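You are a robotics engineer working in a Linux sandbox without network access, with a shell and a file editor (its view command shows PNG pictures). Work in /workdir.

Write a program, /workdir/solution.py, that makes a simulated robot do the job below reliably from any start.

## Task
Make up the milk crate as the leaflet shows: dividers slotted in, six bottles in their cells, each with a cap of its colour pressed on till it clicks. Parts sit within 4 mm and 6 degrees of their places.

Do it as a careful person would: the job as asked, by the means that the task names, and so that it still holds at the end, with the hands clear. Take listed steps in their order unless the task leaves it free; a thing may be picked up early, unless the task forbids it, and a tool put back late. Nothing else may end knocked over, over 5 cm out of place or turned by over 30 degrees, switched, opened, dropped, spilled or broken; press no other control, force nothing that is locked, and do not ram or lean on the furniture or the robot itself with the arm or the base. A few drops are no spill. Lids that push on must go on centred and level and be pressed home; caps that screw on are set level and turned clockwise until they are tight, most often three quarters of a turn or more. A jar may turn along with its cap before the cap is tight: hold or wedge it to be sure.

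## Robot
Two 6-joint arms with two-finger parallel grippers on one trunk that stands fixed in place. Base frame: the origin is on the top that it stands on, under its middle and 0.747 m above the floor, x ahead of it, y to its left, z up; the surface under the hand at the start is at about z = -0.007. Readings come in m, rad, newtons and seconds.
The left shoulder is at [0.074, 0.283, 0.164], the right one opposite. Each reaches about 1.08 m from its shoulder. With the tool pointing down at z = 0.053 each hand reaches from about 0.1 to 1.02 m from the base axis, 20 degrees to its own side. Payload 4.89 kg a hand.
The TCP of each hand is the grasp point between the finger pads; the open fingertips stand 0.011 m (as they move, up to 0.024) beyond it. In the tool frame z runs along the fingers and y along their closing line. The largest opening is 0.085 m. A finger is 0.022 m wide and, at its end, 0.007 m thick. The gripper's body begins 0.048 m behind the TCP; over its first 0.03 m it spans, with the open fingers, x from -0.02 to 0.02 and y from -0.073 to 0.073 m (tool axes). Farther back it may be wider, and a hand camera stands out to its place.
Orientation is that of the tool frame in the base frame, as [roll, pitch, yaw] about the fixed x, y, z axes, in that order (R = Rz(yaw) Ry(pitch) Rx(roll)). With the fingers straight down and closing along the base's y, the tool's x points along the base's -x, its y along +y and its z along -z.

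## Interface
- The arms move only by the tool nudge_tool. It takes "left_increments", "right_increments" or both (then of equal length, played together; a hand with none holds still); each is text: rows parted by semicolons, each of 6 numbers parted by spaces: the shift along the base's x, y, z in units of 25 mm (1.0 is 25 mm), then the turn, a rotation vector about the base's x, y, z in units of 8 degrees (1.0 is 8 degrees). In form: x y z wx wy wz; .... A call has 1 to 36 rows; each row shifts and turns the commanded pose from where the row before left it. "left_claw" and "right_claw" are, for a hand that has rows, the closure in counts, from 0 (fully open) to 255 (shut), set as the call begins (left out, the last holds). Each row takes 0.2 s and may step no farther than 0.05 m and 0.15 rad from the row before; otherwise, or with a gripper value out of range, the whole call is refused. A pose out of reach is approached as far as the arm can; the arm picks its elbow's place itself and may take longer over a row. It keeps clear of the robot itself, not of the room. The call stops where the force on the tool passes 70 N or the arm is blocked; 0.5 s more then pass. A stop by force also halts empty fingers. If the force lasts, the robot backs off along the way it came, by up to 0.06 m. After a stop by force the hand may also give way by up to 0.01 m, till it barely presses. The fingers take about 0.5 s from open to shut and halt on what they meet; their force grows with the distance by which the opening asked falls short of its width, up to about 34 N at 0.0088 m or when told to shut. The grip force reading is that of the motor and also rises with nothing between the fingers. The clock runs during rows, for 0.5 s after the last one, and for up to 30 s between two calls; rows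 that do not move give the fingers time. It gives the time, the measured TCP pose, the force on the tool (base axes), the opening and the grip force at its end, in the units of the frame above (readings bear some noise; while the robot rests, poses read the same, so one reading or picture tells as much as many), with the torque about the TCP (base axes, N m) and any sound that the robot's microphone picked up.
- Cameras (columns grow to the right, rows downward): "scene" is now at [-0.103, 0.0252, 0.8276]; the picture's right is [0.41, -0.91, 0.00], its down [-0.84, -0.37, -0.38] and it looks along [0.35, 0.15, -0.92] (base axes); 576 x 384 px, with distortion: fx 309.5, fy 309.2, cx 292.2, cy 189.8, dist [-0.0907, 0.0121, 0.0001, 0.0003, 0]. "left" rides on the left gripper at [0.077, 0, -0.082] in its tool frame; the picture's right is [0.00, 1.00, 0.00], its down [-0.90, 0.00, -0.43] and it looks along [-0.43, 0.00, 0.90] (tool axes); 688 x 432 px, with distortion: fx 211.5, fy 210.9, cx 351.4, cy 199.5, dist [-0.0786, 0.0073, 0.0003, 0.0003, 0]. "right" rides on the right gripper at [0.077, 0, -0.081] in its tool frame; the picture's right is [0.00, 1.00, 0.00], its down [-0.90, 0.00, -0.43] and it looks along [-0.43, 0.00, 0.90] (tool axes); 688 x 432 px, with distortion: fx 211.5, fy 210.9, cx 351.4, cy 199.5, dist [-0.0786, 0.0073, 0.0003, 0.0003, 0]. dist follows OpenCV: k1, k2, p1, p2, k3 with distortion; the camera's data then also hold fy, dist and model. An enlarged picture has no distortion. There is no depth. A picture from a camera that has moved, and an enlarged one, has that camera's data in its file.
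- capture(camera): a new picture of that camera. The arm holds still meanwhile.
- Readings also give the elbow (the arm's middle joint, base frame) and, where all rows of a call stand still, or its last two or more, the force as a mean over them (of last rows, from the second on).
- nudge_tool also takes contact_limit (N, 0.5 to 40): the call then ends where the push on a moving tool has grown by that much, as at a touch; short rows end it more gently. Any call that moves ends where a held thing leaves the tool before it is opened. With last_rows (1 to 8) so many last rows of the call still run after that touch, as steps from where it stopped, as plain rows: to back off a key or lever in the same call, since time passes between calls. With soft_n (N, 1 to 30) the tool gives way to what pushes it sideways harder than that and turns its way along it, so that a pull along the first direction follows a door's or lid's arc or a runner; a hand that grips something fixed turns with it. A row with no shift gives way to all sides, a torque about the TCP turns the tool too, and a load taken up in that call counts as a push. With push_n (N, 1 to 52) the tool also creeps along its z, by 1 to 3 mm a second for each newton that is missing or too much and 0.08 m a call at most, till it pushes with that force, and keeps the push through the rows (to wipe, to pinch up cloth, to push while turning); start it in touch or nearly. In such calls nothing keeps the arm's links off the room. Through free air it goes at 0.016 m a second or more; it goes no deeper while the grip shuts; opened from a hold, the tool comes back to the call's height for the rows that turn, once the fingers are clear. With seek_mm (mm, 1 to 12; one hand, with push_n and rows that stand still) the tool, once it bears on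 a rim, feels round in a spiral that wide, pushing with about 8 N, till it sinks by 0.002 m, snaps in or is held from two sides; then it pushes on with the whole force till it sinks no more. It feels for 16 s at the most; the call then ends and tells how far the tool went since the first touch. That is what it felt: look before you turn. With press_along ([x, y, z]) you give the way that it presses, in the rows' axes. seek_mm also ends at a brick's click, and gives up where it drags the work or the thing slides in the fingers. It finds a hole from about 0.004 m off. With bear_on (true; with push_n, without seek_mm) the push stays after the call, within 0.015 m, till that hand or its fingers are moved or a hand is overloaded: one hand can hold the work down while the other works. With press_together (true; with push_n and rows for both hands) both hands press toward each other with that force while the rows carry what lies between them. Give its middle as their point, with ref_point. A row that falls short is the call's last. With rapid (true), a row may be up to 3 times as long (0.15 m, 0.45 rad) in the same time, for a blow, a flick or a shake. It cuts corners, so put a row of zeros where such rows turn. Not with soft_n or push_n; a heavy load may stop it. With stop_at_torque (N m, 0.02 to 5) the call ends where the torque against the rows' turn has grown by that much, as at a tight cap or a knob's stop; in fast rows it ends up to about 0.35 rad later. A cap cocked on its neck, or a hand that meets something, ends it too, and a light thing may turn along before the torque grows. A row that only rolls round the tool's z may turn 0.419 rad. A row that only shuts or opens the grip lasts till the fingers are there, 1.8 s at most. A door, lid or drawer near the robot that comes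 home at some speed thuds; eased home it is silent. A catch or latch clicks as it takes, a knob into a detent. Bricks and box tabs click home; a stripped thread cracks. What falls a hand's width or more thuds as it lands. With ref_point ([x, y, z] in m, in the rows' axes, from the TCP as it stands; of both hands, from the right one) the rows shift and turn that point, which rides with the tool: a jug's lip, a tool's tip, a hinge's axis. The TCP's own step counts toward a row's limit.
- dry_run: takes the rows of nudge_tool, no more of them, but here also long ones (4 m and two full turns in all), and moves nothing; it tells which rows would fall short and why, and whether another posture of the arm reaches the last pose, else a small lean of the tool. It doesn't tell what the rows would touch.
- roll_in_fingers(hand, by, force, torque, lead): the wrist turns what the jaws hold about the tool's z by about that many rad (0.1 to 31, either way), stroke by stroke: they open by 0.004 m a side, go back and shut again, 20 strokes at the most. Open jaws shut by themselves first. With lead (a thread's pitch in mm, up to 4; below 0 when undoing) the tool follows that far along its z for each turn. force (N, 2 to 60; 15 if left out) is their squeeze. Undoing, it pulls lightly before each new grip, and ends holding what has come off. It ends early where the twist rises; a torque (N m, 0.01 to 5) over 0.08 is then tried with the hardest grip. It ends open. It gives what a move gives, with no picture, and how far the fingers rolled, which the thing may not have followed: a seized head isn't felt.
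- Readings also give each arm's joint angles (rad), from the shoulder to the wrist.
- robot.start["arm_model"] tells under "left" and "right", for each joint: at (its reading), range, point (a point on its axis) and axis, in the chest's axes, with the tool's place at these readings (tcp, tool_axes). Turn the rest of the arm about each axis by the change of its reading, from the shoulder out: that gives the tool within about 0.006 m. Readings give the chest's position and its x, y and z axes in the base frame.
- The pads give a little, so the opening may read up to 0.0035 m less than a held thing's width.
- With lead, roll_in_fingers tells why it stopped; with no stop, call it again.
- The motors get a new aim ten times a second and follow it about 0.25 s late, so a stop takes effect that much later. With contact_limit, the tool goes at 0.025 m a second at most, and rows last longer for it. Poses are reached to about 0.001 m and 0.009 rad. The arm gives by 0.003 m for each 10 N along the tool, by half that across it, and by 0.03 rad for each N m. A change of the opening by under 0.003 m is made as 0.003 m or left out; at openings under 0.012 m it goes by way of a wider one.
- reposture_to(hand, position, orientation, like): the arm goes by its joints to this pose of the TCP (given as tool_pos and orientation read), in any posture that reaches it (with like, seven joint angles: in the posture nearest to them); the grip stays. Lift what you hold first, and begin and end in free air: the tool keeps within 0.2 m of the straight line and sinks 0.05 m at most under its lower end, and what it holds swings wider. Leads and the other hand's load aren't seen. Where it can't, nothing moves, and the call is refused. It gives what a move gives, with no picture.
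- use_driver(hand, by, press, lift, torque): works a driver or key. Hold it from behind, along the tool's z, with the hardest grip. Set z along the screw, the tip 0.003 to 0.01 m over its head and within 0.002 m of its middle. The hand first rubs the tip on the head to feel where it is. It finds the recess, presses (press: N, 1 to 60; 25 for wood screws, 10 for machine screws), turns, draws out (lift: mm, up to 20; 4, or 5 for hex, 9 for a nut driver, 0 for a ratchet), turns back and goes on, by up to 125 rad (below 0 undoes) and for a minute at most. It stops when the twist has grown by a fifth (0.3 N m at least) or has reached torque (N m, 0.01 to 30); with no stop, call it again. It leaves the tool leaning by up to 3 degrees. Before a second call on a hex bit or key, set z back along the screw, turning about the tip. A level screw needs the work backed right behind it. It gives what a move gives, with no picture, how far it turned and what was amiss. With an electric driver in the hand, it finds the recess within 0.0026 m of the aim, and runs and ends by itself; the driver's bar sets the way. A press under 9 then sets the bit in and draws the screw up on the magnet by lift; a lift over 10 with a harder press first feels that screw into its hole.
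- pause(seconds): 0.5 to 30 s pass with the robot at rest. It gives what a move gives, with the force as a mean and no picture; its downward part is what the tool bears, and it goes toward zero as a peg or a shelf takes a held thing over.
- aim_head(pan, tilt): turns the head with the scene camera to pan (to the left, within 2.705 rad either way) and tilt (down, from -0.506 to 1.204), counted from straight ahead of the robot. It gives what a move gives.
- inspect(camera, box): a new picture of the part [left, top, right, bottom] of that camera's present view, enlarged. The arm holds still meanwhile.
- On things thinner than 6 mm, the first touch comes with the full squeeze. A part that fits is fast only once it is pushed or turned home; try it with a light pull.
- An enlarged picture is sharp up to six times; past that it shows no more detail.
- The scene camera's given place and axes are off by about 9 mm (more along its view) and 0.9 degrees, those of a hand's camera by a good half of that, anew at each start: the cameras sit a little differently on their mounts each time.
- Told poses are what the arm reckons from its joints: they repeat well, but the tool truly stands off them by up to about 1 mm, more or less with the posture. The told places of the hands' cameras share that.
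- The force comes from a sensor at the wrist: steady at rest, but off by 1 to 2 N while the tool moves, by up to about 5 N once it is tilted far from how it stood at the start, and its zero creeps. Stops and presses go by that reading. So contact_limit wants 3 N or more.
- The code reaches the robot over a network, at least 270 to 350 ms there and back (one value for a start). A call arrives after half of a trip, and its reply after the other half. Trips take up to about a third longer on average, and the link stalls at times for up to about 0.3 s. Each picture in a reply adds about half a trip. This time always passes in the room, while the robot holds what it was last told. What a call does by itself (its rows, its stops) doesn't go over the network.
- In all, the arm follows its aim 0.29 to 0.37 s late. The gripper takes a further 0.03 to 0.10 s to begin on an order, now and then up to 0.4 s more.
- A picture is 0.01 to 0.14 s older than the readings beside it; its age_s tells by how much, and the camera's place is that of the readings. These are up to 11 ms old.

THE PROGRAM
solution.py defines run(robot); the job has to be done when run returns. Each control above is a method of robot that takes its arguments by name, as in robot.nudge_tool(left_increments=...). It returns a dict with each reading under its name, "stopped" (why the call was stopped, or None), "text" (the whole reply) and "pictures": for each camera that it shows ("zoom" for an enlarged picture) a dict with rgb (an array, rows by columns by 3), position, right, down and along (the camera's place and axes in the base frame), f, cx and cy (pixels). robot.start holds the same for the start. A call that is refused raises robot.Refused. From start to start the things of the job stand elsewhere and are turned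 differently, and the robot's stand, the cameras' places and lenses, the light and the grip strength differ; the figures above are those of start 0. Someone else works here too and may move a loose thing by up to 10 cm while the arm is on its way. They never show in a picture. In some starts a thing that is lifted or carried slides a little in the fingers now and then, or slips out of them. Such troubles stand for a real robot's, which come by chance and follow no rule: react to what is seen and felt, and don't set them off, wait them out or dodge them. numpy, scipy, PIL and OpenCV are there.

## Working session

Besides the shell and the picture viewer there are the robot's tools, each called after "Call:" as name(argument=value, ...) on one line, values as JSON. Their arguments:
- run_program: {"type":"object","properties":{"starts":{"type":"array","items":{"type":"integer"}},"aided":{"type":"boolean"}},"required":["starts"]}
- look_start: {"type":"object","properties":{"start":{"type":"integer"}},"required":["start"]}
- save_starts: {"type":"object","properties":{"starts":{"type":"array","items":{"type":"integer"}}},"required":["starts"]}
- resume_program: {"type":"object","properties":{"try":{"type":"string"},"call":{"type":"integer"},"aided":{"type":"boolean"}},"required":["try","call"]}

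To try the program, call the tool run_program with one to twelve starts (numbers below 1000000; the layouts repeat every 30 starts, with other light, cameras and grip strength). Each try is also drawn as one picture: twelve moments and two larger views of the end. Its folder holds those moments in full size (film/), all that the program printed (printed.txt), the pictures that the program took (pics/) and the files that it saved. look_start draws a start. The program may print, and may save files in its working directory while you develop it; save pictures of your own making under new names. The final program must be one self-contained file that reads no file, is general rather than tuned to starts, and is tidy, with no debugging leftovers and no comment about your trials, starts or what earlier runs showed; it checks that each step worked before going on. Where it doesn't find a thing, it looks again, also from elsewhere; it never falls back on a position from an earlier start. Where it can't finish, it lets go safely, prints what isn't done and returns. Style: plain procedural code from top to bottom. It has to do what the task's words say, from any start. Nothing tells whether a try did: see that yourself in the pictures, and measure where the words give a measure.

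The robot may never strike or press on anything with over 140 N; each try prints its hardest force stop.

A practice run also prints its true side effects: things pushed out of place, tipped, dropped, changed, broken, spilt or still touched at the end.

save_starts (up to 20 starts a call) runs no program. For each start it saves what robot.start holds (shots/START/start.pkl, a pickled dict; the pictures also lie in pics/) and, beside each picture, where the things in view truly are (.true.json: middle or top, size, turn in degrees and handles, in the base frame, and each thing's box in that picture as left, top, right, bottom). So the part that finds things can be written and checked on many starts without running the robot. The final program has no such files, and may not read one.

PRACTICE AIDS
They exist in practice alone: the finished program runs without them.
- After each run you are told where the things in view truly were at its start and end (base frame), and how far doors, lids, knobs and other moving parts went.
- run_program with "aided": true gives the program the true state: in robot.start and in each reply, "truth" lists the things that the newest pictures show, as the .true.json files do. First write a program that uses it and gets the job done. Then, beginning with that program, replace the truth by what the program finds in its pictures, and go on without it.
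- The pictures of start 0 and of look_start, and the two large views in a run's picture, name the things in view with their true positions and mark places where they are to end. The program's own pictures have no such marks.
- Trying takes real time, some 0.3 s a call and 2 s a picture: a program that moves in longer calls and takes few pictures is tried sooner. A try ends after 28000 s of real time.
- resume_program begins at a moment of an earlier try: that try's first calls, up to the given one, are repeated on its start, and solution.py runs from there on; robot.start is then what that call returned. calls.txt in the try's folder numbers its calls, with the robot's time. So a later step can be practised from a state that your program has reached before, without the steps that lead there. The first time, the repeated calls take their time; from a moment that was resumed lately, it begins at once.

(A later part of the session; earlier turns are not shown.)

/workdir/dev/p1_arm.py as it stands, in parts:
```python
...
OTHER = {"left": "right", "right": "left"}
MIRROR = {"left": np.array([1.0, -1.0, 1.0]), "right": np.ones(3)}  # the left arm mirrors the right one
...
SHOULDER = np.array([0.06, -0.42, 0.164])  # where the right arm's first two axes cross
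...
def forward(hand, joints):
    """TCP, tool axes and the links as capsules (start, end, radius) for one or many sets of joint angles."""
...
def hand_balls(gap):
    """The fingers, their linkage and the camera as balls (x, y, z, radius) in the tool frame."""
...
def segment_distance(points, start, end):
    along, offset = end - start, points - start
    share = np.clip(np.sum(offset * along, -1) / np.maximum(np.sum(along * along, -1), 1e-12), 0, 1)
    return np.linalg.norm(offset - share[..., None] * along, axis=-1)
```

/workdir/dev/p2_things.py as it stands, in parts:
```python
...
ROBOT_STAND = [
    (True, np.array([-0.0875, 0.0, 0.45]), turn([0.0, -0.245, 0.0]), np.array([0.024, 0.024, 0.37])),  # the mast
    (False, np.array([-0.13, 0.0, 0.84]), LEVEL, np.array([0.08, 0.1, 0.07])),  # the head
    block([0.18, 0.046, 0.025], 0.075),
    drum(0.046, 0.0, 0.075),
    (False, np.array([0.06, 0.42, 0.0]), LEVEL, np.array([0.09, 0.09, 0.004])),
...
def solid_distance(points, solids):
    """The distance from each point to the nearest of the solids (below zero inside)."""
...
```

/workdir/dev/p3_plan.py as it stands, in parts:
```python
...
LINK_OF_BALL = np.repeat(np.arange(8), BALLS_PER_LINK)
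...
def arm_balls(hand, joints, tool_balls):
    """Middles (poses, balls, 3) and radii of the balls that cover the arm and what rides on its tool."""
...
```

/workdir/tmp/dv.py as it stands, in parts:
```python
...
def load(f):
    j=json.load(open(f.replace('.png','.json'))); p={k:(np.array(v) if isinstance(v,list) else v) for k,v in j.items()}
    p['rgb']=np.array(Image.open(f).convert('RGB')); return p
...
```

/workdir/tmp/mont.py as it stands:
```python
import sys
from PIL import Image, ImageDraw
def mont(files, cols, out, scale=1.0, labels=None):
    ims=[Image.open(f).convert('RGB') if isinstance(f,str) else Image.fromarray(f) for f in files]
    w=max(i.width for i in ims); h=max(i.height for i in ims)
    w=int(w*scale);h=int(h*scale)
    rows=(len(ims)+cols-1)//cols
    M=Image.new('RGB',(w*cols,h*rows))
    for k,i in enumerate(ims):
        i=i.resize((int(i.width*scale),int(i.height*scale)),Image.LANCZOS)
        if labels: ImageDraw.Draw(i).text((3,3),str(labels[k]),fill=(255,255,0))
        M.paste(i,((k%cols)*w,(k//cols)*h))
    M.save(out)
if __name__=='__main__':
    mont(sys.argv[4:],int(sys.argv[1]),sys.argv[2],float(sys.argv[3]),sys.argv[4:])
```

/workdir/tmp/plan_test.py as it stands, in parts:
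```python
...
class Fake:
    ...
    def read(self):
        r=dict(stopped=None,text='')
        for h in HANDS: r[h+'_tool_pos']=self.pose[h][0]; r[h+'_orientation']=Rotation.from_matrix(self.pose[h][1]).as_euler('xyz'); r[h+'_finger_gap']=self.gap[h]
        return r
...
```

Call:
run_program(starts=[3,5,7,8,9], aided=true)

```text
start 3: the program ran to its end; ended at 200 s after 478 calls; force stops 0; side effects: none; picture: runs/011_start3/film.png
truly, at the start (base frame, m): milk crate middle [0.248, 0.038, 0.025], turned 93.0 degrees; long divider middle [0.436, -0.188, 0.037], turned -75.0 degrees; short divider middle [0.349, -0.211, 0.037], turned -75.0 degrees; short divider middle [0.393, -0.2, 0.037], turned -75.0 degrees; whole milk bottle middle [0.267, 0.367, 0.065], turned 8.0 degrees; whole milk bottle middle [0.409, 0.091, 0.065], turned -154.0 degrees; semi-skimmed milk bottle middle [0.064, 0.15, 0.065], turned 166.0 degrees; semi-skimmed milk bottle middle [0.428, 0.401, 0.065], turned 113.0 degrees; skimmed milk bottle middle [0.282, 0.242, 0.065], turned -44.0 degrees; skimmed milk bottle middle [0.378, 0.279, 0.065], turned -129.0 degrees; blue bottle cap middle [0.27, -0.227, -0.001], turned -40.0 degrees; blue bottle cap middle [0.309, -0.417, -0.001], turned -159.0 degrees; green bottle cap middle [0.167, -0.236, -0.001], turned 2.0 degrees; green bottle cap middle [0.315, -0.338, -0.001], turned 85.0 degrees; red bottle cap middle [0.457, -0.055, -0.001], turned -174.0 degrees; red bottle cap middle [0.163, -0.139, -0.001], turned 97.0 degrees
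truly, at the end (base frame, m): milk crate middle [0.248, 0.038, 0.025], turned 93.0 degrees; long divider middle [0.436, -0.188, 0.037], turned -75.0 degrees; short divider middle [0.349, -0.211, 0.037], turned -75.0 degrees; short divider middle [0.393, -0.2, 0.037], turned -75.0 degrees; whole milk bottle middle [0.267, 0.367, 0.065], turned 8.0 degrees; whole milk bottle middle [0.409, 0.091, 0.065], turned -154.0 degrees; semi-skimmed milk bottle middle [0.064, 0.15, 0.065], turned 166.0 degrees; semi-skimmed milk bottle middle [0.428, 0.401, 0.065], turned 113.0 degrees; skimmed milk bottle middle [0.282, 0.242, 0.065], turned -44.0 degrees; skimmed milk bottle middle [0.378, 0.279, 0.065], turned -129.0 degrees; blue bottle cap middle [0.27, -0.227, -0.001], turned -40.0 degrees; blue bottle cap middle [0.309, -0.417, -0.001], turned -159.0 degrees; green bottle cap middle [0.167, -0.236, -0.001], turned 2.0 degrees; green bottle cap middle [0.315, -0.338, -0.001], turned 85.0 degrees; red bottle cap middle [0.457, -0.055, -0.001], turned -174.0 degrees; red bottle cap middle [0.163, -0.139, -0.001], turned 97.0 degrees

start 5: the program ran to its end; ended at 189 s after 451 calls; force stops 0; side effects: none; picture: runs/011_start5/film.png
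truly, at the start (base frame, m): milk crate middle [0.325, -0.039, 0.033], turned -83.0 degrees; long divider middle [0.525, -0.21, 0.045], turned -80.0 degrees; short divider middle [0.436, -0.226, 0.045], turned -80.0 degrees; short divider middle [0.481, -0.218, 0.045], turned -80.0 degrees; whole milk bottle middle [0.238, 0.164, 0.073], turned 153.0 degrees; whole milk bottle middle [0.126, 0.145, 0.073], turned -66.0 degrees; semi-skimmed milk bottle middle [0.235, 0.371, 0.073], turned -133.0 degrees; semi-skimmed milk bottle middle [0.431, 0.147, 0.073], turned 112.0 degrees; skimmed milk bottle middle [0.148, 0.016, 0.073], turned 37.0 degrees; skimmed milk bottle middle [0.174, 0.252, 0.073], turned -98.0 degrees; blue bottle cap middle [0.312, -0.288, 0.007], turned -86.0 degrees; blue bottle cap middle [0.293, -0.222, 0.007], turned -178.0 degrees; green bottle cap middle [0.356, -0.197, 0.007], turned -67.0 degrees; green bottle cap middle [0.463, -0.38, 0.007], turned 92.0 degrees; red bottle cap middle [0.142, -0.082, 0.007], turned -43.0 degrees; red bottle cap middle [0.102, -0.257, 0.007], turned -110.0 degrees
truly, at the end (base frame, m): milk crate middle [0.325, -0.039, 0.033], turned -83.0 degrees; long divider middle [0.525, -0.21, 0.045], turned -80.0 degrees; short divider middle [0.436, -0.226, 0.045], turned -80.0 degrees; short divider middle [0.481, -0.218, 0.045], turned -80.0 degrees; whole milk bottle middle [0.238, 0.164, 0.073], turned 153.0 degrees; whole milk bottle middle [0.126, 0.145, 0.073], turned -66.0 degrees; semi-skimmed milk bottle middle [0.235, 0.371, 0.073], turned -133.0 degrees; semi-skimmed milk bottle middle [0.431, 0.147, 0.073], turned 112.0 degrees; skimmed milk bottle middle [0.148, 0.016, 0.073], turned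 37.0 degrees; skimmed milk bottle middle [0.174, 0.252, 0.073], turned -98.0 degrees; blue bottle cap middle [0.312, -0.288, 0.007], turned -86.0 degrees; blue bottle cap middle [0.293, -0.222, 0.007], turned -178.0 degrees; green bottle cap middle [0.356, -0.197, 0.007], turned -67.0 degrees; green bottle cap middle [0.463, -0.38, 0.007], turned 92.0 degrees; red bottle cap middle [0.142, -0.082, 0.007], turned -43.0 degrees; red bottle cap middle [0.102, -0.257, 0.007], turned -110.0 degrees

start 7: the program ran to its end; ended at 197 s after 338 calls; force stops 0; side effects: none; picture: runs/011_start7/film.png
truly, at the start (base frame, m): milk crate middle [0.246, -0.028, 0.031], turned -170.0 degrees; long divider middle [0.463, -0.289, 0.043], turned -96.0 degrees; short divider middle [0.373, -0.279, 0.043], turned -96.0 degrees; short divider middle [0.418, -0.284, 0.043], turned -96.0 degrees; whole milk bottle middle [0.324, 0.175, 0.071], turned 95.0 degrees; whole milk bottle middle [0.122, 0.106, 0.071], turned 128.0 degrees; semi-skimmed milk bottle middle [0.255, 0.263, 0.071], turned -105.0 degrees; semi-skimmed milk bottle middle [0.435, 0.1, 0.071], turned 154.0 degrees; skimmed milk bottle middle [0.437, -0.057, 0.071], turned -113.0 degrees; skimmed milk bottle middle [0.136, 0.215, 0.071], turned -48.0 degrees; blue bottle cap middle [0.379, -0.442, 0.005], turned 94.0 degrees; green bottle cap middle [0.289, -0.467, 0.005], turned -174.0 degrees; green bottle cap middle [0.4, -0.143, 0.005], turned 115.0 degrees; red bottle cap middle [0.279, -0.265, 0.005], turned 167.0 degrees; red bottle cap middle [0.322, -0.15, 0.005], turned -172.0 degrees; leaflet middle [0.612, -0.1, 0.131], turned -88.0 degrees
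truly, at the end (base frame, m): milk crate middle [0.246, -0.028, 0.031], turned -170.0 degrees; long divider middle [0.463, -0.289, 0.043], turned -96.0 degrees; short divider middle [0.373, -0.279, 0.043], turned -96.0 degrees; short divider middle [0.418, -0.284, 0.043], turned -96.0 degrees; whole milk bottle middle [0.324, 0.175, 0.071], turned 95.0 degrees; whole milk bottle middle [0.122, 0.106, 0.071], turned 128.0 degrees; semi-skimmed milk bottle middle [0.255, 0.263, 0.071], turned -105.0 degrees; semi-skimmed milk bottle middle [0.435, 0.1, 0.071], turned 154.0 degrees; skimmed milk bottle middle [0.437, -0.057, 0.071], turned -113.0 degrees; skimmed milk bottle middle [0.136, 0.215, 0.071], turned -48.0 degrees; blue bottle cap middle [0.379, -0.442, 0.005], turned 94.0 degrees; blue bottle cap middle [0.182, -0.485, 0.005], turned -80.0 degrees; green bottle cap middle [0.289, -0.467, 0.005], turned -174.0 degrees; green bottle cap middle [0.4, -0.143, 0.005], turned 115.0 degrees; red bottle cap middle [0.279, -0.265, 0.005], turned 167.0 degrees; red bottle cap middle [0.322, -0.15, 0.005], turned -172.0 degrees

start 8: the program ran to its end; ended at 193 s after 360 calls; force stops 0; side effects: none; picture: runs/011_start8/film.png
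truly, at the start (base frame, m): milk crate middle [0.327, -0.049, 0.024], turned -66.0 degrees; long divider middle [0.506, -0.232, 0.036], turned -69.0 degrees; short divider middle [0.422, -0.264, 0.036], turned -69.0 degrees; short divider middle [0.464, -0.248, 0.036], turned -69.0 degrees; whole milk bottle middle [0.218, 0.305, 0.064], turned -7.0 degrees; whole milk bottle middle [0.141, -0.099, 0.064], turned 53.0 degrees; semi-skimmed milk bottle middle [0.379, 0.161, 0.064], turned -13.0 degrees; semi-skimmed milk bottle middle [0.243, 0.14, 0.064], turned 169.0 degrees; skimmed milk bottle middle [0.156, 0.309, 0.064], turned -85.0 degrees; skimmed milk bottle middle [0.043, 0.14, 0.064], turned -108.0 degrees; blue bottle cap middle [0.636, -0.299, -0.002], turned 171.0 degrees; blue bottle cap middle [0.283, -0.285, -0.002], turned -1.0 degrees; green bottle cap middle [0.398, -0.398, -0.002], turned -173.0 degrees; green bottle cap middle [0.334, -0.447, -0.002], turned 122.0 degrees; red bottle cap middle [0.479, -0.015, -0.002], turned -119.0 degrees; red bottle cap middle [0.195, -0.315, -0.002], turned 83.0 degrees
truly, at the end (base frame, m): milk crate middle [0.327, -0.049, 0.024], turned -66.0 degrees; long divider middle [0.506, -0.232, 0.036], turned -69.0 degrees; short divider middle [0.422, -0.264, 0.036], turned -69.0 degrees; short divider middle [0.464, -0.248, 0.036], turned -69.0 degrees; whole milk bottle middle [0.218, 0.305, 0.064], turned -7.0 degrees; whole milk bottle middle [0.141, -0.099, 0.064], turned 53.0 degrees; semi-skimmed milk bottle middle [0.379, 0.161, 0.064], turned -13.0 degrees; semi-skimmed milk bottle middle [0.243, 0.14, 0.064], turned 169.0 degrees; skimmed milk bottle middle [0.156, 0.309, 0.064], turned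 -85.0 degrees; skimmed milk bottle middle [0.043, 0.14, 0.064], turned -108.0 degrees; blue bottle cap middle [0.636, -0.299, -0.002], turned 171.0 degrees; blue bottle cap middle [0.283, -0.285, -0.002], turned -1.0 degrees; green bottle cap middle [0.398, -0.398, -0.002], turned -173.0 degrees; green bottle cap middle [0.334, -0.447, -0.002], turned 122.0 degrees; red bottle cap middle [0.479, -0.015, -0.002], turned -119.0 degrees; red bottle cap middle [0.195, -0.315, -0.002], turned 83.0 degrees

start 9: the program ran to its end; ended at 188 s after 327 calls; force stops 0; side effects: none; picture: runs/011_start9/film.png
truly, at the start (base frame, m): milk crate middle [0.188, -0.066, 0.025], turned -77.0 degrees; long divider middle [0.487, -0.317, 0.037], turned -86.0 degrees; short divider middle [0.397, -0.324, 0.037], turned -86.0 degrees; short divider middle [0.442, -0.321, 0.037], turned -86.0 degrees; whole milk bottle middle [0.351, 0.265, 0.065], turned -79.0 degrees; whole milk bottle middle [0.434, 0.024, 0.065], turned -65.0 degrees; semi-skimmed milk bottle middle [0.178, 0.332, 0.065], turned -101.0 degrees; semi-skimmed milk bottle middle [0.114, 0.115, 0.065], turned -159.0 degrees; skimmed milk bottle middle [0.463, 0.286, 0.065], turned 125.0 degrees; skimmed milk bottle middle [0.387, 0.143, 0.065], turned -26.0 degrees; blue bottle cap middle [0.596, -0.252, -0.001], turned -96.0 degrees; blue bottle cap middle [0.349, -0.197, -0.001], turned 93.0 degrees; green bottle cap middle [0.281, -0.414, -0.001], turned -54.0 degrees; green bottle cap middle [0.161, -0.265, -0.001], turned 163.0 degrees; red bottle cap middle [0.326, 0.006, -0.001], turned 107.0 degrees; red bottle cap middle [0.267, -0.229, -0.001], turned 151.0 degrees
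truly, at the end (base frame, m): milk crate middle [0.188, -0.066, 0.025], turned -77.0 degrees; long divider middle [0.487, -0.317, 0.037], turned -86.0 degrees; short divider middle [0.397, -0.324, 0.037], turned -86.0 degrees; short divider middle [0.442, -0.321, 0.037], turned -86.0 degrees; whole milk bottle middle [0.351, 0.265, 0.065], turned -79.0 degrees; whole milk bottle middle [0.434, 0.024, 0.065], turned -65.0 degrees; semi-skimmed milk bottle middle [0.178, 0.332, 0.065], turned -101.0 degrees; semi-skimmed milk bottle middle [0.114, 0.115, 0.065], turned -159.0 degrees; skimmed milk bottle middle [0.463, 0.286, 0.065], turned 125.0 degrees; skimmed milk bottle middle [0.387, 0.143, 0.065], turned -26.0 degrees; blue bottle cap middle [0.596, -0.252, -0.001], turned -96.0 degrees; blue bottle cap middle [0.349, -0.197, -0.001], turned 93.0 degrees; green bottle cap middle [0.281, -0.414, -0.001], turned -54.0 degrees; green bottle cap middle [0.161, -0.265, -0.001], turned 163.0 degrees; red bottle cap middle [0.326, 0.006, -0.001], turned 107.0 degrees; red bottle cap middle [0.267, -0.229, -0.001], turned 151.0 degrees
```

```bash
cd /workdir && cat > tmp/probe_fit.py <<'E'
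import re
exec(open('tmp/dv.py').read())
for f in ('p0_head','p1_arm','p2_things','p3_plan'): exec(open(f'dev/{f}.py').read())
L=[l for f in glob.glob('runs/011_*/probe2.pkl') for l in pickle.load(open(f,'rb'))]
good=[];bad=[]
for h,what,gap,qs,qo,t in L:
    m=re.search(r'\(row (\d+): ([^;]*);',t)
    k=int(m.group(1)) if m else len(qs)
    good.append((h,what,gap,qs[1:k],qo))
    if m: bad.append((h,what,gap,qs[k],qo,m.group(2),k))
import collections
if __name__=='__main__':
    print(len(L),collections.Counter((b[1],b[5],b[6]>14) for b in bad),collections.Counter(l[2] for l in L))
    names=['base','shoulder','upper','elbow','fore','cuff','wrist','hand']
    def feats(h,gap,q,qo):
        hb=hand_balls(gap); m,rr,links=arm_balls(h,q,hb); grp=np.r_[LINK_OF_BALL,[8,8],np.where(hb[2:,2]>-0.015,10,9)]
        out={}
        obs={'own_'+names[i]:(links[i][0][:,None],links[i][1][:,None],links[i][2]) for i in (0,1,2,4)}
        lo=forward(OTHER[h],qo)[2]
        obs.update({'oth_'+names[i]:lo[i] for i in range(8)})
        D={k:segment_distance(m,a,b)-r-rr for k,(a,b,r) in obs.items()}
        for i,n in enumerate(('mast','head','plate','foot')): D[n]=solid_distance(m,[ROBOT_STAND[i]])-rr
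        for k,d in D.items():
            for g,gn in enumerate(names+['cam','linkage','tips']):
                if g<2 or (k.startswith('own') and g<(6 if 'fore' not in k else 8)): continue
                out[(k,gn)]=d[:,grp==g].min(1)
        return out
    mn={}
    for h,what,gap,qs,qo in good:
        if len(qs):
            for k,v in feats(h,gap,qs,qo).items(): mn.setdefault(k,[]).append(v.min())
    at=collections.defaultdict(list)
    for h,what,gap,q,qo,why,k in bad:
        f=feats(h,gap,q,qo); kk=min(f,key=lambda k:f[k][0]); at[kk].append(f[kk][0])
    for k in sorted(at): print(k,len(at[k]),'bad pct',np.percentile(at[k],[5,50,90,100]).round(3),'good min',np.sort(mn[k])[:3].round(3))
E
python3 tmp/probe_fit.py
```

```text
1934 Counter({(np.str_('own'), "the arm would meet the robot's body", True): 671, (np.str_('other'), 'the arm would meet the other arm', True): 334, (np.str_('mast'), "the arm would meet the robot's body", True): 57, (np.str_('other'), "the arm would meet the robot's body", True): 16, (np.str_('mast'), 'the arm would meet the other arm', True): 1}) Counter({np.float64(0.058): 1164, np.float64(0.04): 447, np.float64(0.085): 323})
('mast', 'cam') 4 bad pct [-0.014 -0.012 -0.01  -0.009] good min [-0.022 -0.019 -0.013]
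('mast', 'elbow') 42 bad pct [-0.013 -0.004  0.01   0.021] good min [-0.075 -0.071 -0.068]
('mast', 'hand') 12 bad pct [-0.009 -0.003  0.007  0.008] good min [-0.022 -0.021 -0.018]
('mast', 'linkage') 10 bad pct [-0.011 -0.008 -0.004 -0.004] good min [-0.021 -0.021 -0.018]
('mast', 'tips') 19 bad pct [-0.008 -0.005 -0.004 -0.004] good min [-0.022 -0.015 -0.01 ]
('mast', 'wrist') 5 bad pct [-0.014 -0.007  0.     0.001] good min [-0.02  -0.018 -0.017]
('oth_base', 'linkage') 19 bad pct [0.011 0.015 0.033 0.035] good min [0.012 0.014 0.015]
('oth_base', 'tips') 41 bad pct [0.012 0.015 0.021 0.037] good min [0.01  0.012 0.013]
('oth_shoulder', 'cam') 17 bad pct [0.004 0.013 0.023 0.025] good min [0.003 0.005 0.005]
('oth_shoulder', 'hand') 31 bad pct [0.006 0.022 0.03  0.036] good min [0.005 0.005 0.005]
('oth_shoulder', 'linkage') 106 bad pct [0.007 0.017 0.023 0.028] good min [0.002 0.003 0.004]
('oth_shoulder', 'tips') 107 bad pct [0.007 0.019 0.025 0.027] good min [0.006 0.006 0.006]
('oth_shoulder', 'wrist') 4 bad pct [0.016 0.019 0.02  0.02 ] good min [0.007 0.008 0.009]
('oth_upper', 'cam') 3 bad pct [0.014 0.014 0.019 0.02 ] good min [0.009 0.009 0.012]
('oth_upper', 'hand') 3 bad pct [0.009 0.016 0.018 0.019] good min [0.002 0.003 0.003]
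('oth_upper', 'linkage') 3 bad pct [0.018 0.019 0.022 0.023] good min [0.018 0.018 0.019]
('oth_upper', 'wrist') 11 bad pct [0.007 0.016 0.019 0.025] good min [0.001 0.002 0.003]
('own_base', 'linkage') 43 bad pct [0.006 0.014 0.018 0.036] good min [-0.014 -0.014 -0.011]
('own_base', 'tips') 55 bad pct [0.009 0.015 0.02  0.034] good min [-0.023 -0.023 -0.023]
('own_shoulder', 'cam') 67 bad pct [-0.003  0.012  0.019  0.023] good min [-0.06  -0.052 -0.034]
('own_shoulder', 'hand') 4 bad pct [0.011 0.017 0.03  0.034] good min [-0.039 -0.035 -0.024]
('own_shoulder', 'linkage') 263 bad pct [0.004 0.015 0.023 0.033] good min [-0.068 -0.068 -0.064]
('own_shoulder', 'tips') 189 bad pct [0.006 0.02  0.025 0.029] good min [-0.047 -0.046 -0.044]
('own_upper', 'hand') 1 bad pct [0.035 0.035 0.035 0.035] good min [-0.025 -0.02  -0.013]
('own_upper', 'wrist') 11 bad pct [0.039 0.042 0.043 0.043] good min [0.032 0.034 0.037]
('plate', 'linkage') 2 bad pct [-0.007  0.001  0.008  0.009] good min [-0.02  -0.019 -0.019]
('plate', 'tips') 2 bad pct [0.011 0.016 0.02  0.021] good min [0.006 0.006 0.006]
('plate', 'wrist') 5 bad pct [-0.008  0.016  0.02   0.021] good min [-0.014 -0.014 -0.013]
```

```bash
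cd /workdir && cat > tmp/a.py <<'E'
__name__='x'
exec(open('tmp/probe_fit.py').read())
print(collections.Counter(re.sub(r'-?[\d.]+(, )?','',l[5])[:100] for l in L).most_common(8))
rows=[]
for h,what,gap,q,qo,why,k in bad:
    if what=='mast': continue
    p,R,links=forward(h,q)
    c=(SHOULDER*MIRROR[h if what=='own' else OTHER[h]])*[1,1,0]
    hb=hand_balls(gap); m,rr,_=arm_balls(h,q,hb); m=m[0][-len(hb)-6:]; rr=rr[-len(hb)-6:]
    sh=(links if what=='own' else forward(OTHER[h],qo)[2])[1]
    ds=(segment_distance(m,sh[0],sh[1])-.06-rr).min()
    if ds>0.036:
        rad=np.hypot(*(m-c)[:,:2].T)-rr; i=np.argmin(np.where(m[:,2]<0.2,rad,9))
        rows.append((m[i,2],rad[i],np.degrees(np.arctan2(*(m[i]-c)[1::-1]))%90,what=='own'))
rows=np.array(sorted(rows)); print(len(rows)); print(rows[rows[:,1]<0.12][::2].round(3).tolist())
E
python3 tmp/a.py
```

```text
[('every row is in reach', 855), ("left hand would fall short: row  (row : the arm would meet the robot's body; short by  m and  rad; n", 377), ("right hand would fall short: row  (row : the arm would meet the robot's body; short by  m and  rad; ", 360), ('right hand would fall short: row  (row : the arm would meet the other arm; short by  m and  rad; no ', 182), ('left hand would fall short: row  (row : the arm would meet the other arm; short by  m and  rad; no c', 153), ("left hand would fall short: row  (row : the arm would meet the robot's body; short by  m and  rad; a", 7)]
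69
[[0.007, 0.094, 68.844, 1.0], [0.01, 0.085, 15.125, 1.0], [0.012, 0.076, 11.586, 0.0], [0.013, 0.076, 73.85, 0.0], [0.014, 0.082, 88.071, 0.0], [0.02, 0.085, 51.679, 0.0], [0.02, 0.089, 61.678, 0.0], [0.048, 0.088, 58.922, 0.0], [0.049, 0.099, 7.695, 0.0], [0.051, 0.092, 30.113, 0.0], [0.13, 0.074, 69.523, 0.0], [0.131, 0.078, 76.462, 0.0], [0.131, 0.077, 21.196, 0.0], [0.131, 0.078, 3.223, 0.0], [0.134, 0.079, 89.469, 0.0], [0.15, 0.076, 0.995, 0.0], [0.15, 0.076, 87.761, 0.0], [0.183, 0.12, 50.452, 1.0], [0.187, 0.1, 21.408, 1.0], [0.196, 0.095, 73.556, 1.0]]
```

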